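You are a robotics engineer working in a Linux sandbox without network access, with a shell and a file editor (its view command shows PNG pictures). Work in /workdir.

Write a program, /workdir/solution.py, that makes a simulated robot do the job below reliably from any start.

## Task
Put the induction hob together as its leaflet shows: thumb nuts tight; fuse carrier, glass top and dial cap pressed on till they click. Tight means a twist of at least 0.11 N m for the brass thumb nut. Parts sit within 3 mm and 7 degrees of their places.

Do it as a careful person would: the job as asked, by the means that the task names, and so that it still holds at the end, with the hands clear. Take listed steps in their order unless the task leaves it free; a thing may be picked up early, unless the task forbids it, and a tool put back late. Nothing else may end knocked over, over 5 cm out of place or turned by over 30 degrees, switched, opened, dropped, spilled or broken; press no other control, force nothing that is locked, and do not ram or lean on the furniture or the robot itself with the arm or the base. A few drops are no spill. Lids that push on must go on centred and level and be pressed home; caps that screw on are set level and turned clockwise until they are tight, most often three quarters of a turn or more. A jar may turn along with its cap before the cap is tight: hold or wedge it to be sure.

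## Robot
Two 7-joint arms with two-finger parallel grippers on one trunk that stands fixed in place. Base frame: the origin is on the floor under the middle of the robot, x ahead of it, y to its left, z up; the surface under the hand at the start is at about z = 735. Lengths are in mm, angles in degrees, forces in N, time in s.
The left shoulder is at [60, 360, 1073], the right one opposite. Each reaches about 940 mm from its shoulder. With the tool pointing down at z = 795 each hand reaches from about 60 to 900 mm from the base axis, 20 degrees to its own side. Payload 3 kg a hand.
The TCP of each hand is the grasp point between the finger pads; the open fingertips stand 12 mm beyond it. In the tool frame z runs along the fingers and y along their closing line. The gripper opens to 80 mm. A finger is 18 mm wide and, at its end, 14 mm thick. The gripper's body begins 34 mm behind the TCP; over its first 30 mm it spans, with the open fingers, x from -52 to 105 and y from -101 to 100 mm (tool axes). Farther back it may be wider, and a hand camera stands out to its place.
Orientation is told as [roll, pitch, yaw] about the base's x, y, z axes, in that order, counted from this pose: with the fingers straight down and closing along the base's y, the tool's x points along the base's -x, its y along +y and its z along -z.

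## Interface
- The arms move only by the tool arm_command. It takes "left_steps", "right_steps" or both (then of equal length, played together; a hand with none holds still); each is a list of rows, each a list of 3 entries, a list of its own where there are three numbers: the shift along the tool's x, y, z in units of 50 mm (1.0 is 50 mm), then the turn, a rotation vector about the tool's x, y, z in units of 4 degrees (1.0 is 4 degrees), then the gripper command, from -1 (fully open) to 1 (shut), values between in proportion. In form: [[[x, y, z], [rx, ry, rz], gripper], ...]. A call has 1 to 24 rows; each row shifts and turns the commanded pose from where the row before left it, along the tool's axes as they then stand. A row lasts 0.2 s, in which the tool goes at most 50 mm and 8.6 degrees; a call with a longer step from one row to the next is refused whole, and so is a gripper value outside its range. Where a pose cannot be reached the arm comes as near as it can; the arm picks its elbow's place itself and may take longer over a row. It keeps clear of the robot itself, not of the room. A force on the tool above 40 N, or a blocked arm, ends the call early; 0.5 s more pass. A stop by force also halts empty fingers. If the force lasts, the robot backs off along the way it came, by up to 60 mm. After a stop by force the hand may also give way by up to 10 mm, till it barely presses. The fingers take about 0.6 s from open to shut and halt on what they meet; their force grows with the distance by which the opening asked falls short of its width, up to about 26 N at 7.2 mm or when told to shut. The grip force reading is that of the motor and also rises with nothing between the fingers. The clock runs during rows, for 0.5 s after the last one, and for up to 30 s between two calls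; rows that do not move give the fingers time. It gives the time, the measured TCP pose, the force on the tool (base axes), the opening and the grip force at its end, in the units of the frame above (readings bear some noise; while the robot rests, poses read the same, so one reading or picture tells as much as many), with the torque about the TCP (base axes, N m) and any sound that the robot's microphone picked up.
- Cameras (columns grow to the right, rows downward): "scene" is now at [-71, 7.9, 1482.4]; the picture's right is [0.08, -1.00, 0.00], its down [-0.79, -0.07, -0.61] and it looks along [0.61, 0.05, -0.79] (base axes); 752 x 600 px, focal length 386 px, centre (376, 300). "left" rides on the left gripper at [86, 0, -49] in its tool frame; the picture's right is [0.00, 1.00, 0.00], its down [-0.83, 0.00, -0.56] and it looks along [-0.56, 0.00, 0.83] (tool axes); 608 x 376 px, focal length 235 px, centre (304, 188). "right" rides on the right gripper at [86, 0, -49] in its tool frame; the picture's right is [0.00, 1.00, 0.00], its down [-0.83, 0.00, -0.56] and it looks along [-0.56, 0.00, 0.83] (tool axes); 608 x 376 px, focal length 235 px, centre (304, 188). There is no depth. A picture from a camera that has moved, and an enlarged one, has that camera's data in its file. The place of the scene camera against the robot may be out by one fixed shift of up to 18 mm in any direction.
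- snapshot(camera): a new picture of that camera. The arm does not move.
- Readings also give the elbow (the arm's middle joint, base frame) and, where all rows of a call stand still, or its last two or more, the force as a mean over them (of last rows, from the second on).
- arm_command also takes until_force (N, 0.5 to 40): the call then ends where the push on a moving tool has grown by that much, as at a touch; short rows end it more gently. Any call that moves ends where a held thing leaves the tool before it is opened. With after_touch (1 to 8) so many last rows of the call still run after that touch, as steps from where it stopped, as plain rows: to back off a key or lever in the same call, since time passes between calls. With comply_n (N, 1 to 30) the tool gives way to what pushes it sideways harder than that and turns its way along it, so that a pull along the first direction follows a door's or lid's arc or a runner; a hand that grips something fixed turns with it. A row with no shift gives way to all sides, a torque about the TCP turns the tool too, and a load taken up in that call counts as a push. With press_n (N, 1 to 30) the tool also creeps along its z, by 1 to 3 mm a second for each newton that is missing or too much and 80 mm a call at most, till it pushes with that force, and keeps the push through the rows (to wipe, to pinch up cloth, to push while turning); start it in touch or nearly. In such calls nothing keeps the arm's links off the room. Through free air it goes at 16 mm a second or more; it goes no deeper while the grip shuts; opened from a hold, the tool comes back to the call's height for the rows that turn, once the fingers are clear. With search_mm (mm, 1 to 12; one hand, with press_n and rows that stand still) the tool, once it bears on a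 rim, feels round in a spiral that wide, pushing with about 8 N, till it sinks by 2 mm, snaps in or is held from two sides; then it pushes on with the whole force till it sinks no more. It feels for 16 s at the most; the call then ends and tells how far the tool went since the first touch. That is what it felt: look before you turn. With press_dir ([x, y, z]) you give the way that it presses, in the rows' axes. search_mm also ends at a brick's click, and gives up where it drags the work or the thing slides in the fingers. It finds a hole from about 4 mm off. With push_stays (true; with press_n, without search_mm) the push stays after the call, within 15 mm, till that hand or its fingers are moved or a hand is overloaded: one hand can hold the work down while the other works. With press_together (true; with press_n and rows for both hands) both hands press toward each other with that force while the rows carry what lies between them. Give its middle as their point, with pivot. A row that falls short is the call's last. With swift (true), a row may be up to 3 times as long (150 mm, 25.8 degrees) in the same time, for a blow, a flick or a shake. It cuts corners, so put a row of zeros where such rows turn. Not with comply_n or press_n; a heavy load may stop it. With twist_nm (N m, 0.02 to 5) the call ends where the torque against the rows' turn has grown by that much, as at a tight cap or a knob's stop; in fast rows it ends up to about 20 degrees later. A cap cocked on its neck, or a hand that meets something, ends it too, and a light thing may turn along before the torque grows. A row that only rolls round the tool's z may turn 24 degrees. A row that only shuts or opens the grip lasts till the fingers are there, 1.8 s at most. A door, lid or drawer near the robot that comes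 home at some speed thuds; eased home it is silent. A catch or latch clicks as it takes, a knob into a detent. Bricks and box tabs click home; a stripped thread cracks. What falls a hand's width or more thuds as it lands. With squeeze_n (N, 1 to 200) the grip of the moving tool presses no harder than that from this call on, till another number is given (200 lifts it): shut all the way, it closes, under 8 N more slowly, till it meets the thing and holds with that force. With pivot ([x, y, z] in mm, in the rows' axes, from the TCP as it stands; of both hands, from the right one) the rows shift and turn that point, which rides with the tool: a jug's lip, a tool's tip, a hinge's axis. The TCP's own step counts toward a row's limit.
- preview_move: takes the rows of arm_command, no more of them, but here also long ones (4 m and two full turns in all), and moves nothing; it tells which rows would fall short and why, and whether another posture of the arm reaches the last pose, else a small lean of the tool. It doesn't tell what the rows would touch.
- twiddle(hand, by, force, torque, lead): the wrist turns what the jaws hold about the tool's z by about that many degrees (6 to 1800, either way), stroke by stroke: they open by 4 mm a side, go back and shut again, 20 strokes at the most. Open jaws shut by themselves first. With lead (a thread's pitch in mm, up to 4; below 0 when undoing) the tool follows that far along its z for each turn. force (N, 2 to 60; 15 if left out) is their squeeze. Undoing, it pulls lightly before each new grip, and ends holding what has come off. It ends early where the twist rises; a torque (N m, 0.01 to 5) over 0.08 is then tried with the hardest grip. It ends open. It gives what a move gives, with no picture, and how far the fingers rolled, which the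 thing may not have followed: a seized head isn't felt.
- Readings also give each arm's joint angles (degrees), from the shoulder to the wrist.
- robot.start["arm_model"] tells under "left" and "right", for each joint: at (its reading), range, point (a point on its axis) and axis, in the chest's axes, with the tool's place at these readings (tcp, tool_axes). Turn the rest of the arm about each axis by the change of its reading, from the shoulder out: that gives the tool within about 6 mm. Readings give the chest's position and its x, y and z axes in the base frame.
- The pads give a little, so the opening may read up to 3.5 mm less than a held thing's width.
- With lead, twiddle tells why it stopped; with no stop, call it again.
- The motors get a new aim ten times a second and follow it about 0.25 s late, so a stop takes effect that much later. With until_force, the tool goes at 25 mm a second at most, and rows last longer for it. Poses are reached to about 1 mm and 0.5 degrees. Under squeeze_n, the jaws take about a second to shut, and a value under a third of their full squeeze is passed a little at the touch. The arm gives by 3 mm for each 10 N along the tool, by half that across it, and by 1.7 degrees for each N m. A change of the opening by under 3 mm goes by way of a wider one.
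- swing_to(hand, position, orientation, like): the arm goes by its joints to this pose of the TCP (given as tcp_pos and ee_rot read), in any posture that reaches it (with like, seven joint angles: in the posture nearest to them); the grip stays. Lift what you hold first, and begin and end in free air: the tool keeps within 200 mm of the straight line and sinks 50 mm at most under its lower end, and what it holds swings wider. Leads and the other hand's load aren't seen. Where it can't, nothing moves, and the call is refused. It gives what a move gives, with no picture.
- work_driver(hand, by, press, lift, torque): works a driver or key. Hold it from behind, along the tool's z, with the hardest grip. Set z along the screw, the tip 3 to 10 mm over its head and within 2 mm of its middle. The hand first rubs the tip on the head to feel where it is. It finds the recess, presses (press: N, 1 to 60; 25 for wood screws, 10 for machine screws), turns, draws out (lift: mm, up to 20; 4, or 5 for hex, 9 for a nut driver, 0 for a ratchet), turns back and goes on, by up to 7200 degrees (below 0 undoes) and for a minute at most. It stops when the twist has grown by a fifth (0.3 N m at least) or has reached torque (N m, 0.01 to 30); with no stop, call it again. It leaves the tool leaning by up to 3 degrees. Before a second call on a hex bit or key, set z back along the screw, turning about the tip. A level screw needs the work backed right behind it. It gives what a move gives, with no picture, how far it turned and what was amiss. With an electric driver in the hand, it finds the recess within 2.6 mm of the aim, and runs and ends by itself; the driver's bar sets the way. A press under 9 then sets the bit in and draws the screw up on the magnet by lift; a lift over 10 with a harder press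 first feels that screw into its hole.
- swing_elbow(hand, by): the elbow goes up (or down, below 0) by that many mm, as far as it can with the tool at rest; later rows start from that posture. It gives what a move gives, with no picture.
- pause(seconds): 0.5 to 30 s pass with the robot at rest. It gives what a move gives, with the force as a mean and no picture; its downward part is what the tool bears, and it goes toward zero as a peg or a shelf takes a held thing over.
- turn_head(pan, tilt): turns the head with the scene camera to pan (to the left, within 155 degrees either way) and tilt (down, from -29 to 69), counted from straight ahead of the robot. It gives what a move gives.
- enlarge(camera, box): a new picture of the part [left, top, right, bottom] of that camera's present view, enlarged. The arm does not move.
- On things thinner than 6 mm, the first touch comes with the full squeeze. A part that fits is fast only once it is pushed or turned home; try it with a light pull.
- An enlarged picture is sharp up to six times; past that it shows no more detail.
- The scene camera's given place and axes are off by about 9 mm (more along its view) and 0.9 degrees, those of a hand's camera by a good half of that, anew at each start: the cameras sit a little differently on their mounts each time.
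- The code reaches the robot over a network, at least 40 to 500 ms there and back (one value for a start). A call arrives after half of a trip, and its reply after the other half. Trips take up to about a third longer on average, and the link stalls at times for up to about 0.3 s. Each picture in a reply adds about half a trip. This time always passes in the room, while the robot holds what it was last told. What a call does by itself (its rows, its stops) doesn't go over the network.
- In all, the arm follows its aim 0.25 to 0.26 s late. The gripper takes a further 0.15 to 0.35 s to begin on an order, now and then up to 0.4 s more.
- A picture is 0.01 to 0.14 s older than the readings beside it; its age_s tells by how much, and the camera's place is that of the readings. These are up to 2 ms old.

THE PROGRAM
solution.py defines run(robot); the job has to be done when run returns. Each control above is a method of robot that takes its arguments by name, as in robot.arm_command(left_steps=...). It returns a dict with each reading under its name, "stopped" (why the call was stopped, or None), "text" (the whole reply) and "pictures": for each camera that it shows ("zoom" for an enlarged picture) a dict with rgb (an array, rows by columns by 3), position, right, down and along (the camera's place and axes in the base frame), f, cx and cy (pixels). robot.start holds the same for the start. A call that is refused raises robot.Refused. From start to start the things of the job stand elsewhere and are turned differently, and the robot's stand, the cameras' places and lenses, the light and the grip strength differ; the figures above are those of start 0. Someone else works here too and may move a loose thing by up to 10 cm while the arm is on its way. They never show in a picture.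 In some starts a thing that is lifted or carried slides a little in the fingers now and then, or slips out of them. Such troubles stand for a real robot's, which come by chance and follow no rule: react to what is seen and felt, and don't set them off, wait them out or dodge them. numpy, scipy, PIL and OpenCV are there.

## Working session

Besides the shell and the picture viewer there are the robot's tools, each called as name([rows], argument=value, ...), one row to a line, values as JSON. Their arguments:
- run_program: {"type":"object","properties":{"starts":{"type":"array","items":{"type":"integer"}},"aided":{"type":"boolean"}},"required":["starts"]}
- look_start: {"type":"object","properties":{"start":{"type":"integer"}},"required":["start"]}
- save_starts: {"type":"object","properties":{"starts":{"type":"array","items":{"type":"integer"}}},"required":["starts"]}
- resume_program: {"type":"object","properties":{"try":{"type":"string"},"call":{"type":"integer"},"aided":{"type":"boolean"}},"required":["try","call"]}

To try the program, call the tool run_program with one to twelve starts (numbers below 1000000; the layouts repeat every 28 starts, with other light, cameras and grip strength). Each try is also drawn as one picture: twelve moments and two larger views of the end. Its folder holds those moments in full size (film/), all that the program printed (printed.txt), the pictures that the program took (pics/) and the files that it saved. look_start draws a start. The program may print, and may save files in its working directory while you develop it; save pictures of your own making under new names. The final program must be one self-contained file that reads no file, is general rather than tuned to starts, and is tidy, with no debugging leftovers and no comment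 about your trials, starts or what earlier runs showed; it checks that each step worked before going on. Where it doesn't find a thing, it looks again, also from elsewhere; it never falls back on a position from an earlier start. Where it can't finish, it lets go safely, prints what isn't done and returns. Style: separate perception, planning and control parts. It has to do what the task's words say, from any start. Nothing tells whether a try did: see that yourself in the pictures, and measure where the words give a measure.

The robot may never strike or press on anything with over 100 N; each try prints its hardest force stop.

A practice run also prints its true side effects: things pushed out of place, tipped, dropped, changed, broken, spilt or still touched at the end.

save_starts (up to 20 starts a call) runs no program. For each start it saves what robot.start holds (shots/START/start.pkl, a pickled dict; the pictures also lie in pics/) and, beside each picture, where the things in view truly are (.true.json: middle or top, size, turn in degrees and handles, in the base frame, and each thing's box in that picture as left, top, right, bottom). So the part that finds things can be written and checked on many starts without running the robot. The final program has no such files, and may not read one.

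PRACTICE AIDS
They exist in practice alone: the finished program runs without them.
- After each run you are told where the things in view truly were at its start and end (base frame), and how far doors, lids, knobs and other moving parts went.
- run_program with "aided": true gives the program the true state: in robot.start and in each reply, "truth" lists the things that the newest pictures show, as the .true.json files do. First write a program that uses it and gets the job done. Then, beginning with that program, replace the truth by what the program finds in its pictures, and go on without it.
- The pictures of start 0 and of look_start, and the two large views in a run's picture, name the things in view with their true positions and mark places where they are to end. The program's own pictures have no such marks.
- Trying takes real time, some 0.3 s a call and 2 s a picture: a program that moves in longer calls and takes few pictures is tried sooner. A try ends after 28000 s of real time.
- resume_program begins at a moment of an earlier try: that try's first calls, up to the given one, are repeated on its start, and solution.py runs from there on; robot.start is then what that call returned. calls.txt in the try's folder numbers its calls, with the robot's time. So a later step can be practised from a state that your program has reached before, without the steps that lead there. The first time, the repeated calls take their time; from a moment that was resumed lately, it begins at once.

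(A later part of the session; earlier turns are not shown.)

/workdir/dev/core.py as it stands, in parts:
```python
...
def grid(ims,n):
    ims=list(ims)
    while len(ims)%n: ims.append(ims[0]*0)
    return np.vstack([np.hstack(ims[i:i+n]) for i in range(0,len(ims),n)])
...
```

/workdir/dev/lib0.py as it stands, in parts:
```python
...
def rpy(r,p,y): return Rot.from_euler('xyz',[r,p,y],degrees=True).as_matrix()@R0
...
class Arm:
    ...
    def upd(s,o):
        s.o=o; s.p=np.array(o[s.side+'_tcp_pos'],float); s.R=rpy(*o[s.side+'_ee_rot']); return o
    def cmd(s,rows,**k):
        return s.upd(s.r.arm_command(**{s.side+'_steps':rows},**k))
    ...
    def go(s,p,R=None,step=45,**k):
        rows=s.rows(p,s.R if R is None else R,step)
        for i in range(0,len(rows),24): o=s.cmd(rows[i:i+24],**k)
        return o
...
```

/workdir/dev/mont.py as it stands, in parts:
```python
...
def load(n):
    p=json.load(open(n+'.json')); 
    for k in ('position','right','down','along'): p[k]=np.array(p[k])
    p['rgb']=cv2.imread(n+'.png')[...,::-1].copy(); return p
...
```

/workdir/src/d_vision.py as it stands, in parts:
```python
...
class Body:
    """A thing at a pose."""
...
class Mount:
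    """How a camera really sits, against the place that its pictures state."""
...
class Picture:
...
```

View /workdir/start0/pics/000_scene.png

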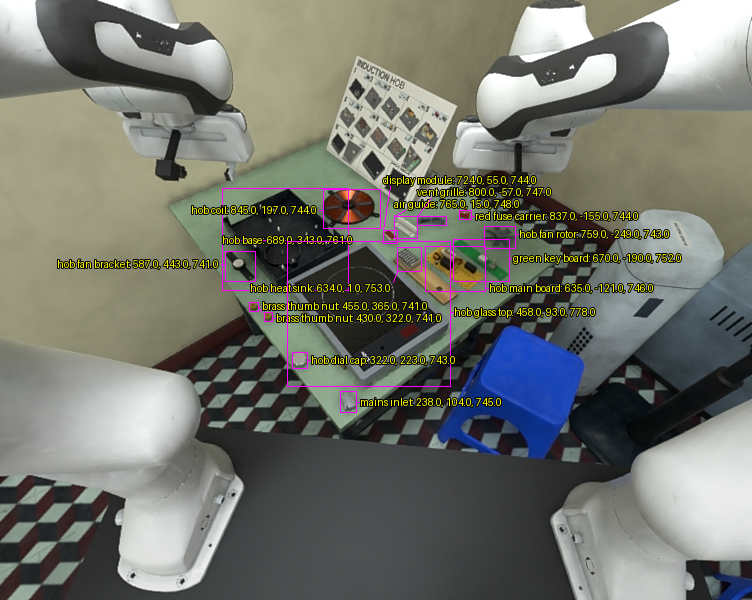

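View /workdir/tmp/l1.png

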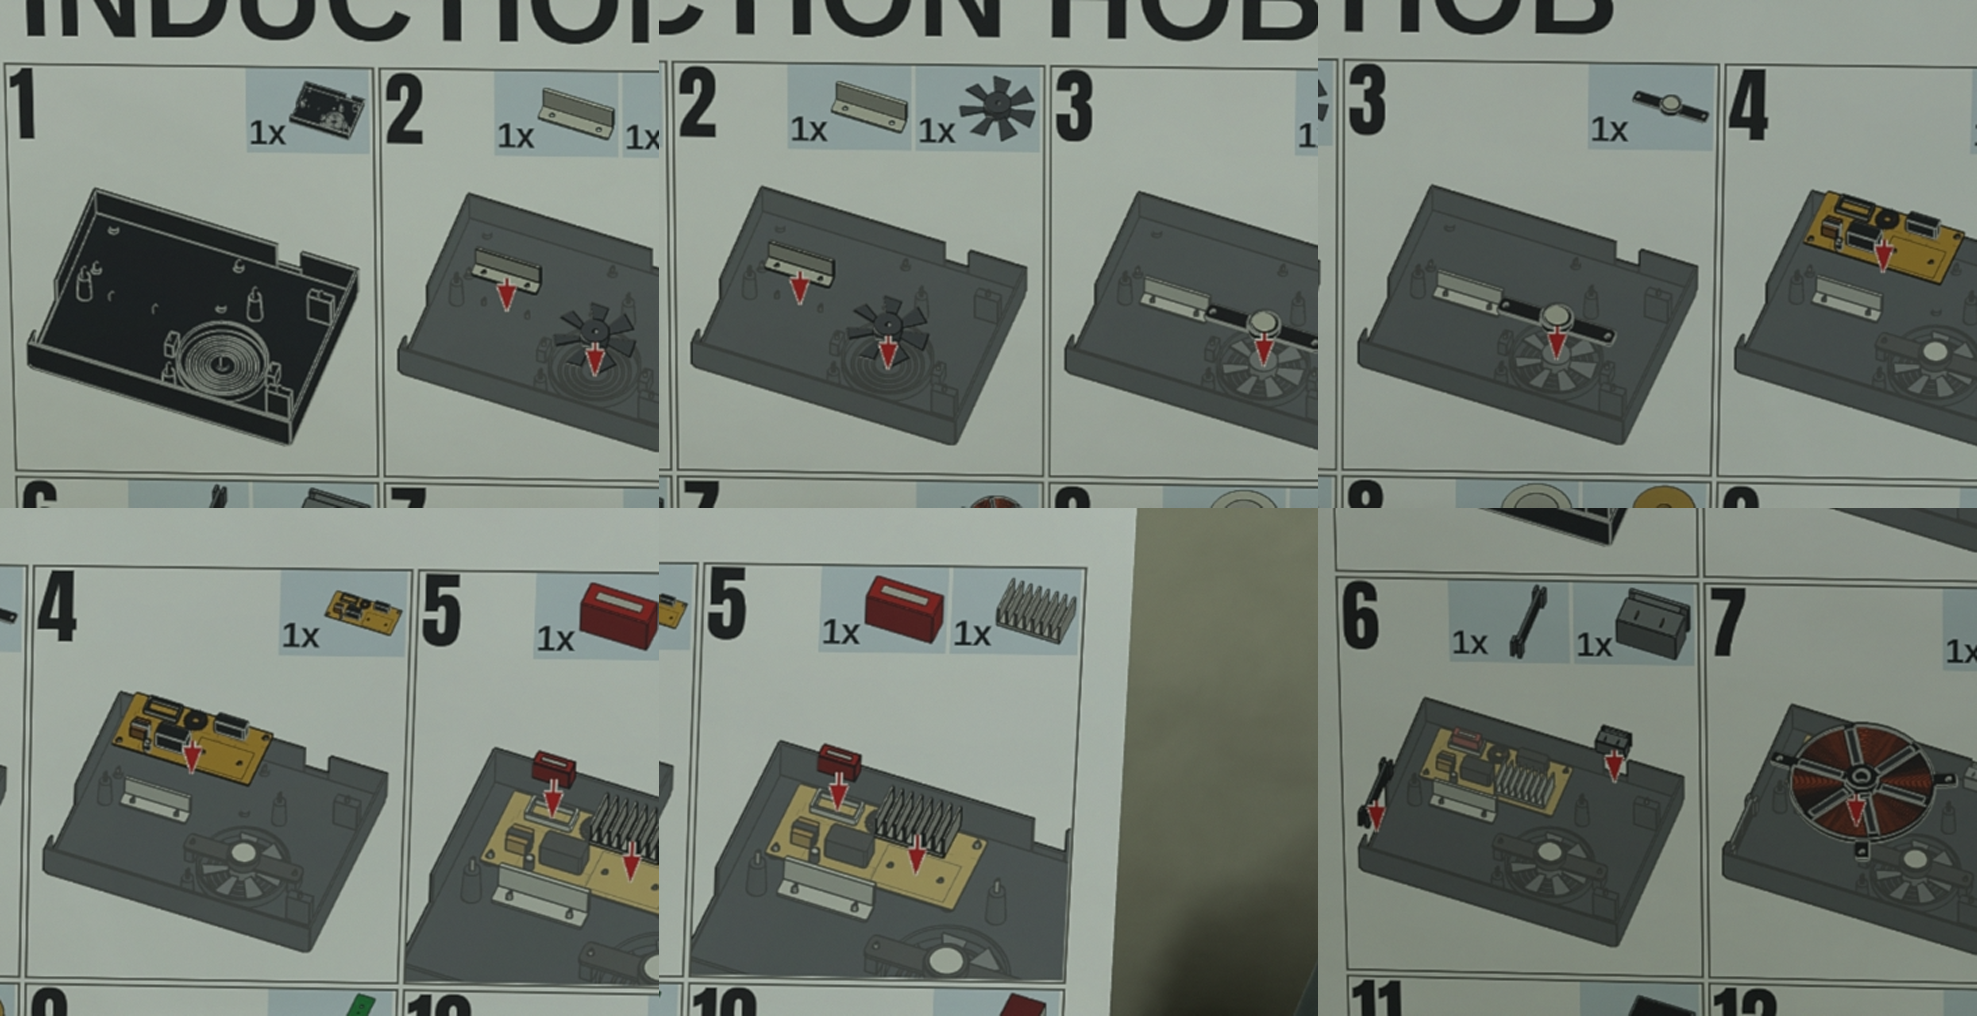

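View /workdir/tmp/l2.png

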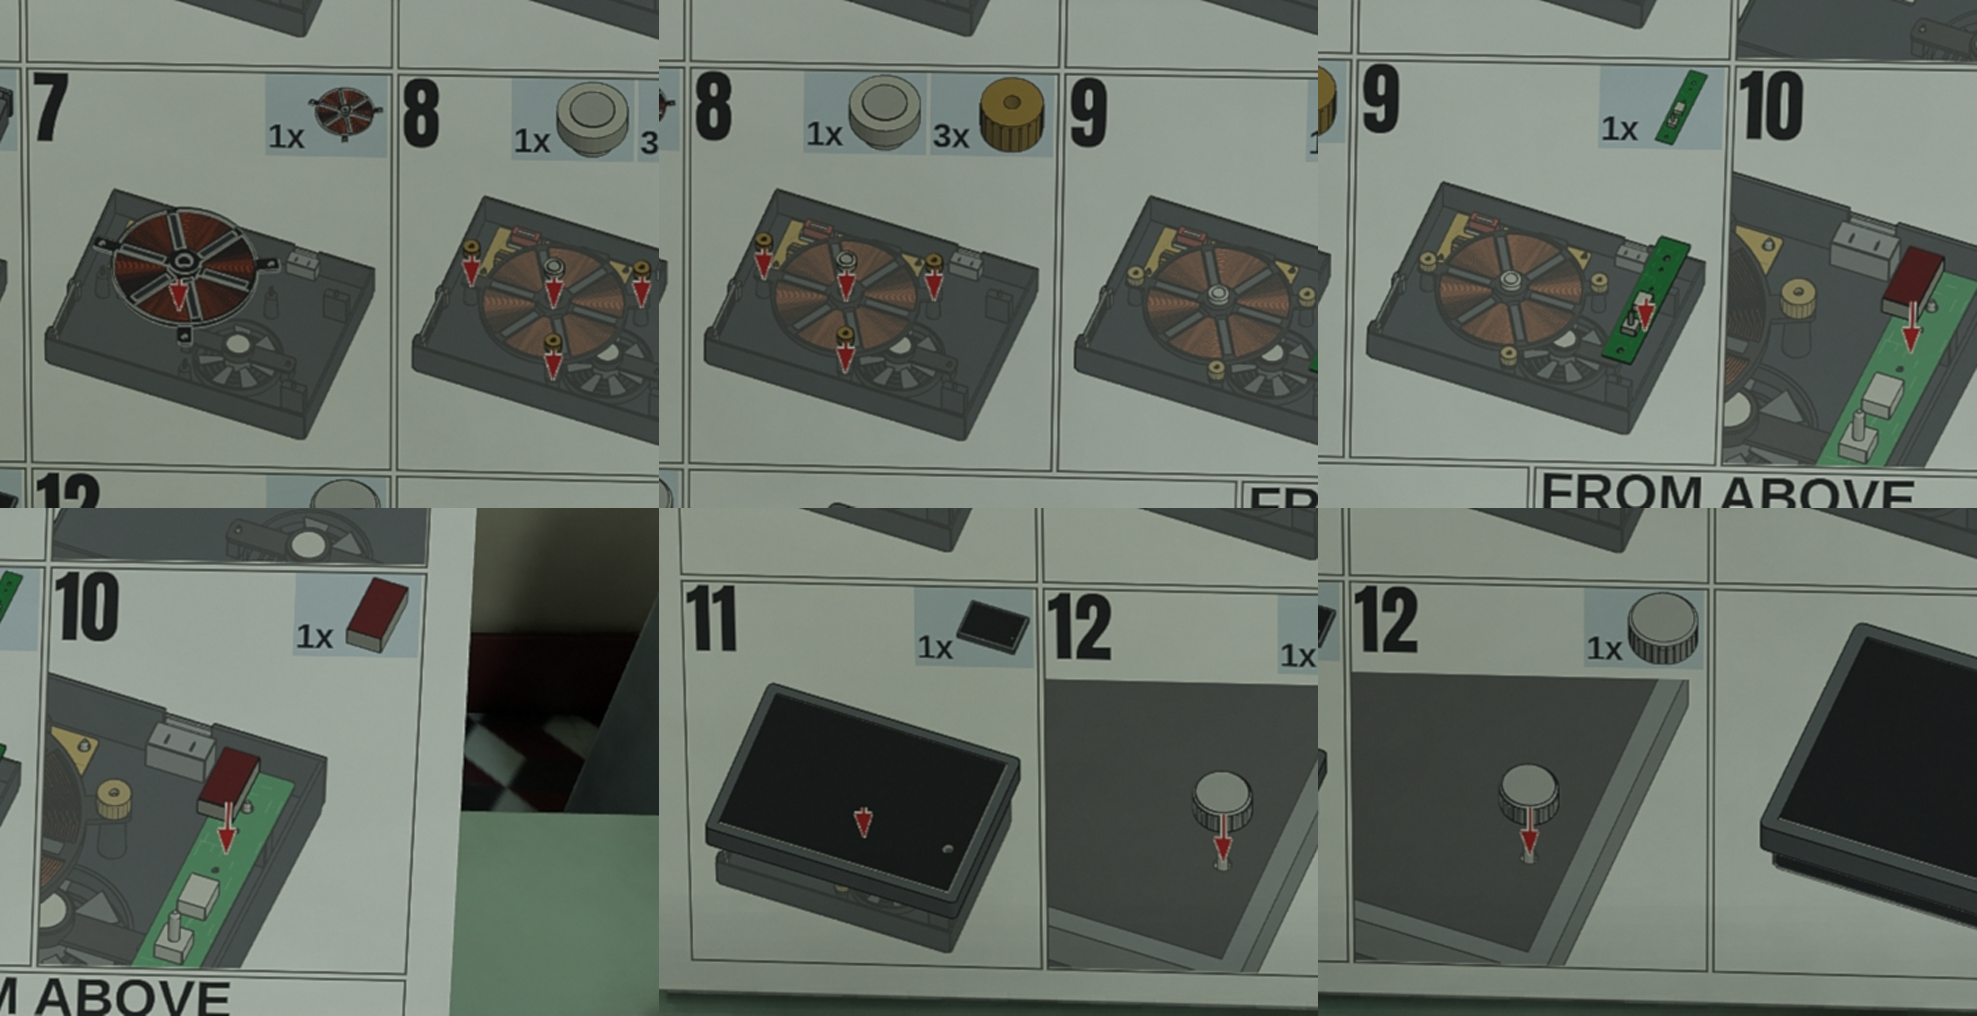

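```bash
cd /workdir; cat > dev/t2.py <<'EOF'
def run(robot):
    t0=time.time(); print('wall',time.strftime('%H:%M:%S'))
    A=Arm(robot,'right'); out=[]
    def rep(t,p,R): print(t,(A.p-p).round(2),np.degrees(Rot.from_matrix(A.R@R.T).as_rotvec()).round(2),A.o['clock'],round(time.time()-t0,1))
    p=np.array([560.,-200,880]); R=rpy(0,0,100)
    A.go(p,R); rep('far',p,R)
    A.upd(robot.pause(seconds=0.5)); rep('pause',p,R)
    A.cmd([[[0,0,0],[0,0,0],-1]]); rep('still',p,R)
    for i in range(3): A.go(p,R); rep('again',p,R)
    for d in ([0.3,0,0],[0,0.3,0],[0,0,-10],[0,0,-10],[2,0,0]):
        q=A.p+d; Q=A.R.copy(); A.go(q,Q); rep('step %s'%d,q,Q)
    o=robot.swing_to(hand='right',position=[600,-300,900],orientation=[0,0,-60]); A.upd(o); rep('swing',[600,-300,900],rpy(0,0,-60)); print(o['right_joint angles'])
    A.cmd([[[0,0,0],[0,0,0],-1]]); rep('still',[600,-300,900],rpy(0,0,-60))
    o=robot.swing_to(hand='right',position=[600,-100,900],orientation=[0,0,170]); A.upd(o); rep('swing',[600,-100,900],rpy(0,0,170)); print(o['right_joint angles'])
    print('wall',time.strftime('%H:%M:%S'))
EOF
cat dev/lib0.py dev/t2.py > solution.py
```

```text
(no output)
```

run_program(starts=[0,4,5,6])

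```text
start 0: the program ran to its end; ended at 21 s after 14 calls; force stops 0; side effects: none; picture: runs/010_start0/film.png
truly, at the start (base frame, mm): hob base middle [689.0, 343.0, 761.0], turned -135.0 degrees; hob fan rotor middle [759.0, -249.0, 743.0], turned 5.0 degrees; hob fan bracket middle [587.0, 443.0, 741.0], turned -133.0 degrees; air guide middle [765.0, 15.0, 748.0], turned -132.0 degrees; hob main board middle [635.0, -121.0, 746.0], turned -132.0 degrees; hob heat sink middle [634.0, 1.0, 753.0], turned -136.0 degrees; mains inlet middle [238.0, 104.0, 745.0], turned 27.0 degrees; vent grille middle [800.0, -57.0, 747.0], turned -177.0 degrees; hob coil middle [845.0, 197.0, 744.0], turned -134.0 degrees; green key board middle [670.0, -190.0, 752.0], turned -45.0 degrees; display module middle [724.0, 55.0, 744.0], turned 133.0 degrees; red fuse carrier middle [837.0, -155.0, 744.0], turned 79.0 degrees; brass thumb nut middle [430.0, 322.0, 741.0], turned -18.0 degrees; brass thumb nut middle [455.0, 365.0, 741.0], turned 101.0 degrees; hob glass top middle [458.0, 93.0, 778.0], turned -138.0 degrees; hob dial cap middle [322.0, 223.0, 743.0], turned -46.0 degrees
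truly, at the end (base frame, mm): hob base middle [689.0, 343.0, 761.0], turned -135.0 degrees; hob fan rotor middle [759.0, -249.0, 743.0], turned 5.0 degrees; hob fan bracket middle [587.0, 443.0, 741.0], turned -133.0 degrees; air guide middle [765.0, 15.0, 748.0], turned -132.0 degrees; hob main board middle [635.0, -121.0, 746.0], turned -132.0 degrees; hob heat sink middle [634.0, 1.0, 753.0], turned -136.0 degrees; mains inlet middle [238.0, 104.0, 745.0], turned 27.0 degrees; vent grille middle [800.0, -57.0, 747.0], turned -177.0 degrees; hob coil middle [845.0, 197.0, 744.0], turned -134.0 degrees; green key board middle [670.0, -190.0, 752.0], turned -45.0 degrees; display module middle [724.0, 55.0, 744.0], turned 133.0 degrees; red fuse carrier middle [837.0, -155.0, 744.0], turned 79.0 degrees; brass thumb nut middle [430.0, 322.0, 741.0], turned -18.0 degrees; brass thumb nut middle [455.0, 365.0, 741.0], turned 101.0 degrees; hob glass top middle [458.0, 93.0, 778.0], turned -138.0 degrees; hob dial cap middle [322.0, 223.0, 743.0], turned -46.0 degrees
wall 17:01:28
far [ 0.7  0.3 -0.4] [-0.21  0.06  0.1 ] 3.2 2.5
pause [0.8 0.3 0. ] [-0.21  0.06 -0.2 ] 4.3 3.3
still [ 0.8  0.3 -0.1] [-0.21  0.06 -0.2 ] 5.2 3.8
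again [-0.3  0.   0. ] [0.3  0.05 0.4 ] 6.0 5.2
again [-0.4  0.3  0.1] [-0.21  0.06 -0.1 ] 6.8 5.8
again [ 0.1 -0.5  0. ] [ 0.3   0.05 -0.1 ] 7.6 6.3
step [0.3, 0, 0] [ 0.   0.  -0.1] [0. 0. 0.] 8.4 6.8
step [0, 0.3, 0] [ 0.  -0.3  0. ] [0. 0. 0.] 9.2 7.4
step [0, 0, -10] [0.1 0.3 0.6] [0. 0. 0.] 10.0 8.1
step [0, 0, -10] [-0.1 -0.1 -0.4] [0. 0. 0.] 10.8 8.7
step [2, 0, 0] [0.4 0.2 0.1] [0. 0. 0.] 11.6 9.7
swing [-0.1 -0.3 -0.3] [-0.09 -0.05 -0.1 ] 15.3 12.2
[61.9, 24.6, -55.7, 127.2, 30.4, 42.6, 45.5]
still [-0.1 -0.2 -0.3] [ 0.   0.  -0.1] 16.2 12.7
swing [ 0.2 -0.1 -0.2] [ 0.03  0.2  -0.1 ] 21.3 17.0
[11.4, 22.3, 14.7, 116.1, -8.1, 42.7, -138.8]
wall 17:01:45

start 4: the program ran to its end; ended at 21 s after 14 calls; force stops 0; side effects: none; picture: runs/010_start4/film.png
truly, at the start (base frame, mm): hob base middle [724.0, 306.0, 761.0], turned -134.0 degrees; hob fan rotor middle [767.0, 42.0, 743.0], turned -135.0 degrees; hob fan bracket middle [633.0, 431.0, 741.0], turned -136.0 degrees; air guide middle [786.0, -49.0, 748.0], turned -136.0 degrees; hob main board middle [652.0, -172.0, 746.0], turned -129.0 degrees; hob heat sink middle [677.0, -16.0, 753.0], turned -135.0 degrees; mains inlet middle [312.0, 97.0, 745.0], turned -116.0 degrees; vent grille middle [815.0, -156.0, 747.0], turned -158.0 degrees; hob coil middle [888.0, 155.0, 744.0], turned -135.0 degrees; heat sensor middle [594.0, -99.0, 744.0], turned -135.0 degrees; green key board middle [714.0, -231.0, 752.0], turned 141.0 degrees; display module middle [873.0, -288.0, 744.0], turned -43.0 degrees; red fuse carrier middle [556.0, -221.0, 744.0], turned 148.0 degrees; brass thumb nut middle [562.0, 193.0, 741.0], turned -93.0 degrees; brass thumb nut middle [484.0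, 268.0, 741.0], turned 76.0 degrees; hob glass top middle [493.0, 33.0, 778.0], turned -137.0 degrees
truly, at the end (base frame, mm): hob base middle [724.0, 306.0, 761.0], turned -134.0 degrees; hob fan rotor middle [767.0, 42.0, 743.0], turned -135.0 degrees; hob fan bracket middle [633.0, 431.0, 741.0], turned -136.0 degrees; air guide middle [786.0, -49.0, 748.0], turned -136.0 degrees; hob main board middle [652.0, -172.0, 746.0], turned -129.0 degrees; hob heat sink middle [677.0, -16.0, 753.0], turned -135.0 degrees; mains inlet middle [312.0, 97.0, 745.0], turned -116.0 degrees; vent grille middle [815.0, -156.0, 747.0], turned -158.0 degrees; hob coil middle [888.0, 155.0, 744.0], turned -135.0 degrees; heat sensor middle [594.0, -99.0, 744.0], turned -135.0 degrees; green key board middle [714.0, -231.0, 752.0], turned 141.0 degrees; display module middle [873.0, -288.0, 744.0], turned -43.0 degrees; red fuse carrier middle [556.0, -221.0, 744.0], turned 148.0 degrees; brass thumb nut middle [562.0, 193.0, 741.0], turned -93.0 degrees; brass thumb nut middle [484.0, 268.0, 741.0], turned 76.0 degrees; hob glass top middle [493.0, 33.0, 778.0], turned -137.0 degrees
wall 17:01:29
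far [0.2 0.1 1.6] [-0.13  0.18  0.3 ] 3.2 2.1
pause [0.1 0.1 1.7] [-0.12  0.08 -0.  ] 4.4 2.7
still [0.1 0.1 1.6] [-0.12  0.08 -0.  ] 5.2 3.2
again [0.  0.3 0. ] [-0.12  0.08 -0.  ] 6.0 4.4
again [ 0.  -0.5 -0.8] [ 0.35 -0.24 -0.  ] 6.8 5.0
again [-0.4  0.7 -0.2] [-0.13  0.18  0.1 ] 7.6 5.6
step [0.3, 0, 0] [-0.3  0.1  0.2] [ 0.12 -0.08 -0.1 ] 8.4 6.2
step [0, 0.3, 0] [ 0.  -0.3  0. ] [-0.1  -0.02  0.  ] 9.2 7.0
step [0, 0, -10] [ 0.4 -0.9  0. ] [-0.  -0.   0.1] 10.1 7.6
step [0, 0, -10] [ 0.   0.3 -0.4] [ 0.   0.  -0.1] 10.9 8.4
step [2, 0, 0] [-0.2  0.8  0.2] [0. 0. 0.] 11.7 9.5
swing [-0.4 -0.5 -0.3] [-0.1   0.17 -0.  ] 15.4 11.9
[61.7, 24.5, -55.6, 127.1, 30.1, 42.8, 45.6]
still [-0.5 -0.5 -0.3] [-0.1   0.17  0.1 ] 16.2 15.3
swing [ 0.4  0.1 -0.4] [0.21 0.06 0.2 ] 21.4 19.5
[11.3, 22.3, 14.8, 116.3, -8.0, 42.3, -139.2]
wall 17:01:49

start 5: the program ran to its end; ended at 24 s after 14 calls; force stops 0; side effects: none; picture: runs/010_start5/film.png
truly, at the start (base frame, mm): hob base middle [742.0, 314.0, 761.0], turned -135.0 degrees; hob fan rotor middle [773.0, 33.0, 743.0], turned -122.0 degrees; hob fan bracket middle [651.0, 429.0, 741.0], turned -136.0 degrees; air guide middle [917.0, -190.0, 748.0], turned -55.0 degrees; hob main board middle [651.0, -155.0, 746.0], turned -133.0 degrees; hob heat sink middle [744.0, -339.0, 749.0], turned 1.0 degrees; mains inlet middle [331.0, 116.0, 745.0], turned -30.0 degrees; vent grille middle [861.0, -114.0, 747.0], turned 58.0 degrees; hob coil middle [888.0, 155.0, 744.0], turned -135.0 degrees; heat sensor middle [594.0, -99.0, 744.0], turned -135.0 degrees; green key board middle [746.0, -199.0, 752.0], turned -44.0 degrees; display module middle [747.0, -84.0, 744.0], turned 84.0 degrees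; red fuse carrier middle [798.0, -246.0, 744.0], turned -14.0 degrees; brass thumb nut middle [489.0, 252.0, 741.0], turned -159.0 degrees; brass thumb nut middle [378.0, -29.0, 741.0], turned 77.0 degrees; hob glass top middle [511.0, 58.0, 778.0], turned -135.0 degrees
truly, at the end (base frame, mm): hob base middle [742.0, 314.0, 761.0], turned -135.0 degrees; hob fan rotor middle [773.0, 33.0, 743.0], turned -122.0 degrees; hob fan bracket middle [651.0, 429.0, 741.0], turned -136.0 degrees; air guide middle [917.0, -190.0, 748.0], turned -55.0 degrees; hob main board middle [651.0, -155.0, 746.0], turned -133.0 degrees; hob heat sink middle [744.0, -339.0, 749.0], turned 1.0 degrees; mains inlet middle [331.0, 116.0, 745.0], turned -30.0 degrees; vent grille middle [861.0, -114.0, 747.0], turned 58.0 degrees; hob coil middle [888.0, 155.0, 744.0], turned -135.0 degrees; heat sensor middle [594.0, -99.0, 744.0], turned -135.0 degrees; green key board middle [746.0, -199.0, 752.0], turned -44.0 degrees; display module middle [747.0, -84.0, 744.0], turned 84.0 degrees; red fuse carrier middle [798.0, -246.0, 744.0], turned -14.0 degrees; brass thumb nut middle [489.0, 252.0, 741.0], turned -159.0 degrees; brass thumb nut middle [378.0, -29.0, 741.0], turned 77.0 degrees; hob glass top middle [511.0, 58.0, 778.0], turned -135.0 degrees
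wall 17:01:29
far [-0.5 -0.9  0.4] [-0.21  0.06  0.3 ] 3.4 1.9
pause [-0.3 -0.8  0.6] [-0.21  0.06  0.1 ] 4.6 2.7
still [-0.4 -0.8  0.5] [-0.21  0.06  0.1 ] 5.6 3.3
again [-0.6  0.1 -0.3] [0.38 0.17 0.1 ] 6.6 4.5
again [0.3 0.4 0.7] [-0.13 -0.43 -0.4 ] 7.6 5.2
again [ 0.5  0.6 -0.2] [-0.21  0.06  0.1 ] 8.6 5.8
step [0.3, 0, 0] [-0.4  0.   0. ] [0. 0. 0.] 9.6 6.4
step [0, 0.3, 0] [ 0.  -0.3 -0.9] [0. 0. 0.] 10.6 7.0
step [0, 0, -10] [-0.1  0.4  0.9] [0. 0. 0.] 11.6 7.6
step [0, 0, -10] [ 0.4 -0.2 -0.4] [0. 0. 0.] 12.6 8.8
step [2, 0, 0] [-0.3  0.3 -0.2] [0. 0. 0.] 13.6 9.4
swing [-0.3 -0.1 -0.2] [ 0.05 -0.09 -0.  ] 17.4 11.9
[61.8, 24.5, -55.7, 127.2, 30.5, 42.5, 45.3]
still [-0.2 -0.1 -0.2] [ 0.05 -0.09  0.1 ] 18.4 16.1
swing [0.4 0.  0.2] [-0.08  0.12  0.2 ] 23.7 19.4
[11.4, 22.3, 14.8, 116.1, -8.3, 42.7, -139.0]
wall 17:01:49

start 6: the program ran to its end; ended at 21 s after 14 calls; force stops 0; side effects: none; picture: runs/010_start6/film.png
truly, at the start (base frame, mm): hob base middle [689.0, 343.0, 761.0], turned -135.0 degrees; hob fan rotor middle [725.0, 82.0, 743.0], turned -136.0 degrees; hob fan bracket middle [589.0, 457.0, 741.0], turned -140.0 degrees; air guide middle [865.0, -129.0, 748.0], turned -127.0 degrees; hob main board middle [666.0, -82.0, 746.0], turned 44.0 degrees; hob heat sink middle [691.0, -273.0, 749.0], turned 123.0 degrees; mains inlet middle [307.0, 184.0, 745.0], turned -80.0 degrees; vent grille middle [768.0, -18.0, 747.0], turned -146.0 degrees; hob coil middle [859.0, 195.0, 744.0], turned -131.0 degrees; heat sensor middle [481.0, -113.0, 743.0], turned 81.0 degrees; green key board middle [754.0, -225.0, 752.0], turned -139.0 degrees; display module middle [818.0, -96.0, 744.0], turned -92.0 degrees;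 red fuse carrier middle [622.0, -203.0, 744.0], turned 165.0 degrees; brass thumb nut middle [421.0, 281.0, 741.0], turned -15.0 degrees; brass thumb nut middle [266.0, 94.0, 741.0], turned -35.0 degrees; hob glass top middle [459.0, 93.0, 778.0], turned -134.0 degrees
truly, at the end (base frame, mm): hob base middle [689.0, 343.0, 761.0], turned -135.0 degrees; hob fan rotor middle [725.0, 82.0, 743.0], turned -136.0 degrees; hob fan bracket middle [589.0, 457.0, 741.0], turned -140.0 degrees; air guide middle [865.0, -129.0, 748.0], turned -127.0 degrees; hob main board middle [666.0, -82.0, 746.0], turned 44.0 degrees; hob heat sink middle [691.0, -273.0, 749.0], turned 123.0 degrees; mains inlet middle [307.0, 184.0, 745.0], turned -80.0 degrees; vent grille middle [768.0, -18.0, 747.0], turned -146.0 degrees; hob coil middle [859.0, 195.0, 744.0], turned -131.0 degrees; heat sensor middle [481.0, -113.0, 743.0], turned 81.0 degrees; green key board middle [754.0, -225.0, 752.0], turned -139.0 degrees; display module middle [818.0, -96.0, 744.0], turned -92.0 degrees; red fuse carrier middle [622.0, -203.0, 744.0], turned 165.0 degrees; brass thumb nut middle [620.0, 133.0, 741.0], turned -122.0 degrees; brass thumb nut middle [421.0, 281.0, 741.0], turned -15.0 degrees; brass thumb nut middle [266.0, 94.0, 741.0], turned -35.0 degrees
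wall 17:01:28
far [-0.3 -1.   0.3] [-0.08 -0.12 -0.1 ] 3.4 2.1
pause [-0.2 -0.9  0.4] [-0.06 -0.21  0.  ] 4.4 2.7
still [-0.3 -0.9  0.3] [-0.08 -0.12  0.  ] 5.2 3.3
again [-0.6  0.4 -1.1] [-0.18 -0.13  0.  ] 6.0 4.7
again [0.5 0.8 0.5] [0.34 0.36 0.  ] 6.8 5.2
again [ 0.5 -0.4  0.6] [-0.08 -0.12 -0.1 ] 7.5 5.7
step [0.3, 0, 0] [-0.2  0.2  0. ] [-0.   0.   0.1] 8.3 6.2
step [0, 0.3, 0] [-0.2 -0.4 -1.3] [0. 0. 0.] 9.1 6.8
step [0, 0, -10] [0.1 0.3 1.2] [0. 0. 0.] 9.9 7.3
step [0, 0, -10] [-0.8 -0.1 -0.5] [-0.1  -0.02  0.  ] 10.7 7.8
step [2, 0, 0] [ 0.2  0.5 -0.3] [ 0.1   0.02 -0.  ] 11.4 9.0
swing [-0.2 -0.2  0.1] [ 0.1  -0.17 -0.1 ] 15.2 11.4
[61.7, 24.3, -55.5, 127.3, 30.4, 42.4, 45.4]
still [-0.3  0.1 -0.1] [ 0.1  -0.17 -0.  ] 16.0 12.0
swing [ 0.  -0.1  0.1] [0.03 0.2  0.1 ] 21.1 16.8
[11.4, 22.3, 14.8, 116.2, -8.1, 42.7, -139.0]
wall 17:01:45
```

```bash
cd /workdir; ls -la --time-style=full-iso runs/01*/printed.txt
```

```text
-rw-r--r-- 1 agent agent 833 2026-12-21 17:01:45.765393118 +0000 runs/010_start0/printed.txt
-rw-r--r-- 1 agent agent 863 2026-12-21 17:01:49.341393331 +0000 runs/010_start4/printed.txt
-rw-r--r-- 1 agent agent 840 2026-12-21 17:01:49.029393312 +0000 runs/010_start5/printed.txt
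-rw-r--r-- 1 agent agent 859 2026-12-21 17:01:45.161393082 +0000 runs/010_start6/printed.txt
```

```bash
cd /workdir
cd dev; python3 -c "
from core import *
ims=[]
for s in range(28):
    im=cv2.imread(f'../shots/{s}/pics/000_scene.png'); im=cv2.resize(im[:480],(282,180),interpolation=cv2.INTER_AREA); cv2.putText(im,str(s),(3,18),0,.6,(0,255,255),2); ims.append(im)
cv2.imwrite('../tmp/a.png',grid(ims,6))
for s in range(28):
    d=pickle.load(open(f'../shots/{s}/start.pkl','rb')); print(s,d['left_tcp_pos'],d['right_tcp_pos'],d['head pan, tilt'],d['left_ee_rot'][2],d['right_ee_rot'][2]) if s in (0,1,2,3,4,9,13,20) else 0
print([k for k in d]); print(json.load(open('../shots/4/pics/000_scene.true.json'))['things'][0])
"
```

```text
0 [511.2, 385.4, 1073.9] [587.4, -163.4, 1035.8] [4.8, 52.5] 0.0 0.0
1 [609.5, 141.7, 1004.8] [500.8, -319.4, 1043.3] [-11.5, 49.7] 0.0 0.0
2 [543.2, -98.3, 999.8] [390.7, -432.2, 1015.3] [-28.2, 46.2] 0.0 0.0
3 [590.7, 246.2, 1065.4] [494.2, -327.5, 1074.5] [-18.6, 52.3] 0.0 0.0
4 [600.2, 252.6, 980.2] [485.6, -205.9, 1038.8] [3.7, 50.0] 0.0 0.0
9 [609.4, 109.6, 1000.2] [456.6, -385.9, 1067.3] [-16.3, 49.9] 0.0 0.0
13 [480.0, 70.4, 1007.9] [421.1, -355.2, 1058.0] [-14.0, 52.5] 0.0 0.0
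20 [595.5, 356.5, 980.2] [638.8, -153.0, 985.8] [8.5, 49.4] 0.0 0.0
['stopped', 'text', 'clock', 'left_tcp_pos', 'left_ee_rot', 'left_force', 'left_wrist_torque', 'left_gripper_width', 'left_grasp_force', 'left_joint angles', 'left_elbow', 'right_tcp_pos', 'right_ee_rot', 'right_force', 'right_wrist_torque', 'right_gripper_width', 'right_grasp_force', 'right_joint angles', 'right_elbow', 'chest position', 'chest axes', 'head pan, tilt', 'pictures', 'arm_model']
{'name': 'hob base', 'centre': [724.0, 306.0, 761.0], 'size': [292.0, 216.0, 52.0], 'yaw': -134.0, 'tilt': 0, 'foot_top_z': [735.0, 787.0], 'box': [239, 213, 348, 297]}
```

View /workdir/tmp/a.png

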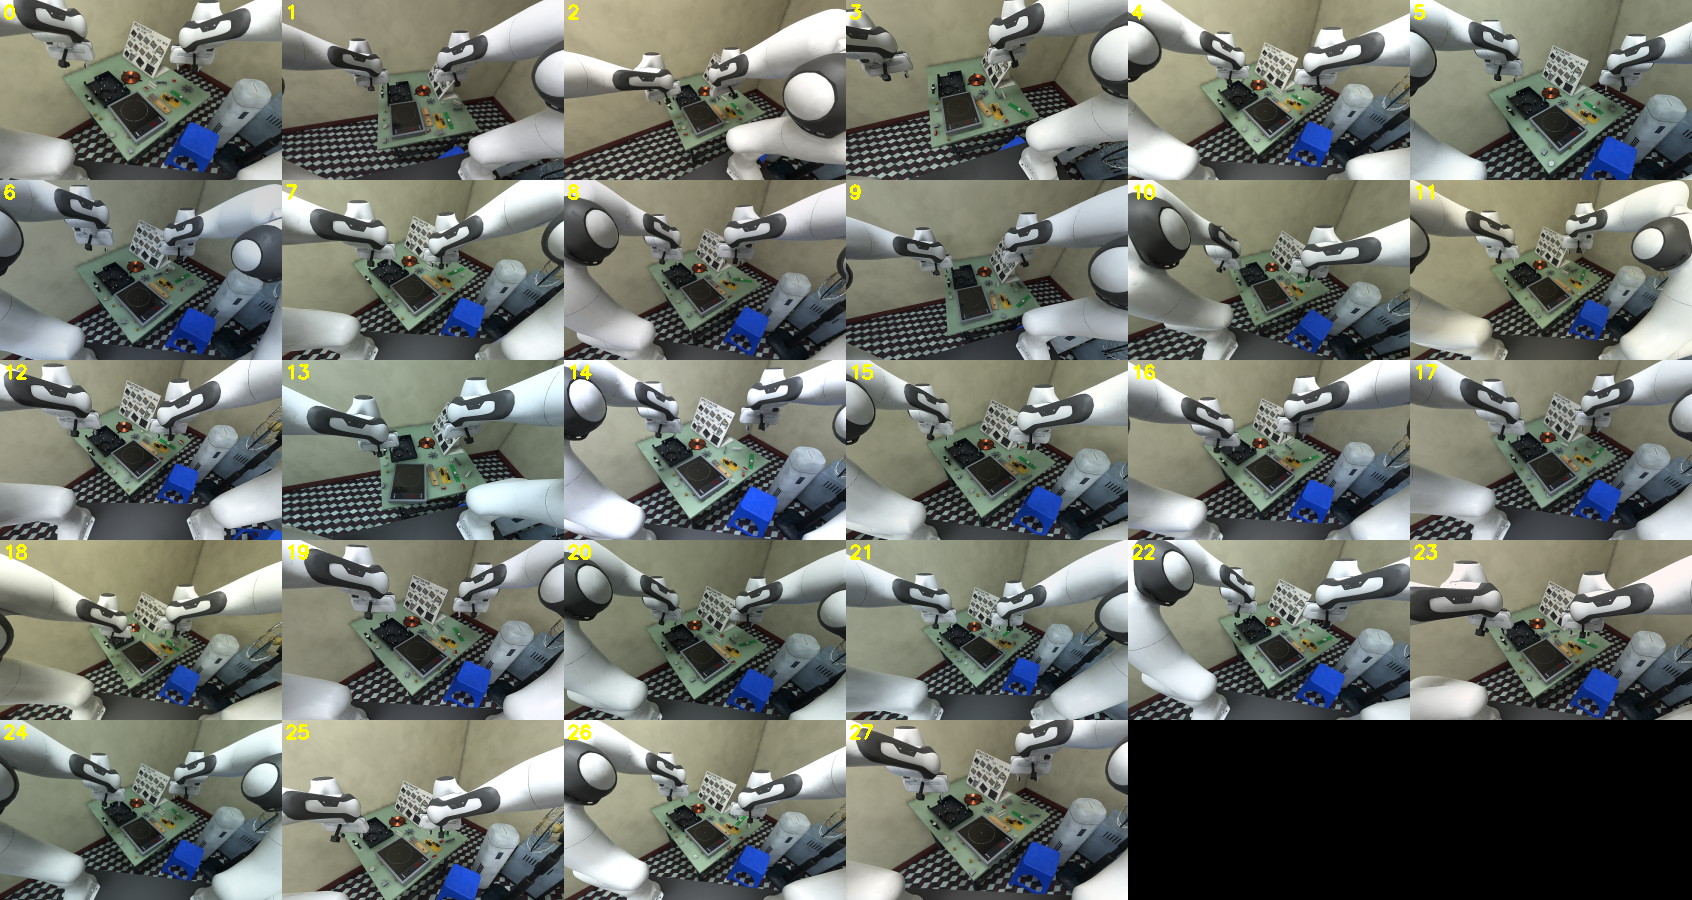

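run_program(starts=[0,2], aided=true)

```text
start 0: the program ran to its end; ended at 55 s after 53 calls; force stops 0; side effects: none; picture: runs/011_start0/film.png
truly, at the start (base frame, mm): hob base middle [689.0, 343.0, 761.0], turned -135.0 degrees; hob fan rotor middle [759.0, -249.0, 743.0], turned 5.0 degrees; hob fan bracket middle [587.0, 443.0, 741.0], turned -133.0 degrees; air guide middle [765.0, 15.0, 748.0], turned -132.0 degrees; hob main board middle [635.0, -121.0, 746.0], turned -132.0 degrees; hob heat sink middle [634.0, 1.0, 753.0], turned -136.0 degrees; mains inlet middle [238.0, 104.0, 745.0], turned 27.0 degrees; vent grille middle [800.0, -57.0, 747.0], turned -177.0 degrees; hob coil middle [845.0, 197.0, 744.0], turned -134.0 degrees; green key board middle [670.0, -190.0, 752.0], turned -45.0 degrees; display module middle [724.0, 55.0, 744.0], turned 133.0 degrees; red fuse carrier middle [837.0, -155.0, 744.0], turned 79.0 degrees; brass thumb nut middle [430.0, 322.0, 741.0], turned -18.0 degrees; brass thumb nut middle [455.0, 365.0, 741.0], turned 101.0 degrees; hob glass top middle [458.0, 93.0, 778.0], turned -138.0 degrees; hob dial cap middle [322.0, 223.0, 743.0], turned -46.0 degrees
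truly, at the end (base frame, mm): hob base middle [689.0, 343.0, 761.0], turned -135.0 degrees; hob fan rotor middle [759.0, -249.0, 743.0], turned 5.0 degrees; hob fan bracket middle [587.0, 443.0, 741.0], turned -133.0 degrees; air guide middle [765.0, 15.0, 748.0], turned -132.0 degrees; hob main board middle [635.0, -121.0, 746.0], turned -132.0 degrees; hob heat sink middle [634.0, 1.0, 753.0], turned -136.0 degrees; mains inlet middle [238.0, 104.0, 745.0], turned 27.0 degrees; vent grille middle [800.0, -57.0, 747.0], turned -177.0 degrees; hob coil middle [845.0, 197.0, 744.0], turned -134.0 degrees; green key board middle [670.0, -190.0, 752.0], turned -45.0 degrees; display module middle [724.0, 55.0, 744.0], turned 133.0 degrees; red fuse carrier middle [837.0, -155.0, 744.0], turned 79.0 degrees; brass thumb nut middle [430.0, 322.0, 741.0], turned -18.0 degrees; brass thumb nut middle [455.0, 365.0, 741.0], turned 101.0 degrees; hob glass top middle [458.0, 93.0, 778.0], turned -138.0 degrees; hob dial cap middle [322.0, 223.0, 743.0], turned -46.0 degrees
16 missing ['heat sensor', 'hob parts rack', 'glass rest'] nuts 2 [5, 1]

start 2: the program crashed; ended at 0 s after 1 calls; force stops 0; side effects: none; picture: runs/011_start2/film.png
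truly, at the start (base frame, mm): hob base middle [834.0, -304.0, 761.0], turned -180.0 degrees; hob fan rotor middle [666.0, -530.0, 743.0], turned 175.0 degrees; hob fan bracket middle [789.0, -122.0, 741.0], turned 12.0 degrees; air guide middle [631.0, -636.0, 748.0], turned 14.0 degrees; hob main board middle [459.0, -580.0, 746.0], turned 173.0 degrees; hob heat sink middle [430.0, -774.0, 749.0], turned 178.0 degrees; mains inlet middle [548.0, -140.0, 745.0], turned -100.0 degrees; vent grille middle [619.0, -725.0, 747.0], turned 140.0 degrees; hob coil middle [833.0, -518.0, 744.0], turned -178.0 degrees; heat sensor middle [368.0, -485.0, 743.0], turned -114.0 degrees; green key board middle [465.0, -662.0, 752.0], turned -91.0 degrees; display module middle [339.0, -594.0, 744.0], turned 19.0 degrees; red fuse carrier middle [421.0, -146.0, 744.0], turned 63.0 degrees; brass thumb nut middle [486.0, -114.0, 741.0], turned -128.0 degrees; brass thumb nut middle [610.0, -154.0, 741.0], turned 44.0 degrees; hob glass top middle [502.0, -320.0, 778.0], turned -180.0 degrees
truly, at the end (base frame, mm): hob base middle [834.0, -304.0, 761.0], turned -180.0 degrees; hob fan rotor middle [666.0, -530.0, 743.0], turned 175.0 degrees; hob fan bracket middle [789.0, -122.0, 741.0], turned 12.0 degrees; air guide middle [631.0, -636.0, 748.0], turned 14.0 degrees; hob main board middle [459.0, -580.0, 746.0], turned 173.0 degrees; hob heat sink middle [430.0, -774.0, 749.0], turned 178.0 degrees; mains inlet middle [548.0, -140.0, 745.0], turned -100.0 degrees; vent grille middle [619.0, -725.0, 747.0], turned 140.0 degrees; hob coil middle [833.0, -518.0, 744.0], turned -178.0 degrees; heat sensor middle [368.0, -485.0, 743.0], turned -114.0 degrees; green key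 board middle [465.0, -662.0, 752.0], turned -91.0 degrees; display module middle [339.0, -594.0, 744.0], turned 19.0 degrees; red fuse carrier middle [421.0, -146.0, 744.0], turned 63.0 degrees; brass thumb nut middle [486.0, -114.0, 741.0], turned -128.0 degrees; brass thumb nut middle [610.0, -154.0, 741.0], turned 44.0 degrees; hob glass top middle [502.0, -320.0, 778.0], turned -180.0 degrees
Traceback (most recent call last):
  File "solution.py", line 760, in call
    reply = getattr(self.robot, name)(**arguments)
Refused: -1.0025 is not a number from -1 to 1

The above exception was the direct cause of the following exception:

Traceback (most recent call last):
  File "solution.py", line 873, in run
    for h in hands: park(h)
                    ~~~~^^^
  File "solution.py", line 872, in park
    h.travel(pose_of((390,-h.reach.sign*400,1120),turn('z',h.reach.sign*90)@TOOL_DOWN),1090)
    ~~~~~~~~^^^^^^^^^^^^^^^^^^^^^^^^^^^^^^^^^^^^^^^^^^^^^^^^^^^^^^^^^^^^^^^^^^^^^^^^^^^^^^^^
  File "solution.py", line 827, in travel
    reply = self.move(*([start] if distance(here, start) > 1 else []), *arc)
  File "solution.py", line 813, in move
    return self.play(self.rows(path, step), **options)
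           ~~~~~~~~~^^^^^^^^^^^^^^^^^^^^^^^^^^^^^^^^^^
  File "solution.py", line 807, in play
    reply = self.link.call("arm_command", **{f"{self.side}_steps": rows[first:first + 24]}, **options)
  File "solution.py", line 865, in logged
    o=call(n,**k); note(o); return o
  File "solution.py", line 762, in call
    raise Trouble(f"{name} was refused: {refusal}") from refusal
<run_path>.Trouble: arm_command was refused: -1.0025 is not a number from -1 to 1
```

```bash
cd /workdir; sed -i 's/self.asked = self.opening/self.asked = 80.0/' src/k_hand.py; cd dev; cat >> core.py <<'EOF'
def loadsurvey(folder):
    d=json.load(open(folder+'/survey.json')); mounts={c:Mount() for c in ('left','right','scene')}; out=[]
    for e in d['log']:
        S=np.array(e['stated']); m=np.array(e['middle'])+.5
        p=Picture(dict(rgb=cv2.imread(f"{folder}/{e['name']}.png")[...,::-1],position=S[:3,3],right=S[:3,0],down=S[:3,1],along=S[:3,2],f=e['f'],cx=m[0],cy=m[1]),mounts[e['cam']],[Body('hand',np.array(e['tool']),hand_shape(round(e['opening'])))] if e['tool'] else [])
        p.tag,p.cam,p.name=e['tag'],e['cam'],e['name']; out.append(p)
    return out,d['truth'],mounts
EOF
python3 -c "
from core import *
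P,T,M=loadsurvey('../runs/011_start0')
cv2.imwrite('../tmp/a.png',grid([p.rgb[...,::-1] for p in P if p.tag[0]=='whole'],3))
print([p.tag[1] for p in P if p.tag[0]=='zoom'])
"; ls ../runs/011_start0 | head -5; du -sh ../runs/011_start0; df -h /workdir | tail -1
```

```text
['hob heat sink', 'mains inlet', 'brass thumb nut', 'hob dial cap', 'hob fan bracket', 'hob heat sink', 'hob coil', 'brass thumb nut', 'brass thumb nut', 'hob dial cap', 'hob fan rotor', 'air guide', 'hob heat sink', 'vent grille', 'hob coil', 'green key board', 'display module', 'red fuse carrier', 'hob fan bracket', 'hob coil', 'hob coil', 'hob fan rotor', 'air guide', 'hob main board', 'hob heat sink', 'vent grille', 'green key board', 'display module', 'red fuse carrier']
calls.txt
film
film.png
pics
printed.txt
26M	../runs/011_start0
/dev/vda        252G  1.8G   80G   3% /
```

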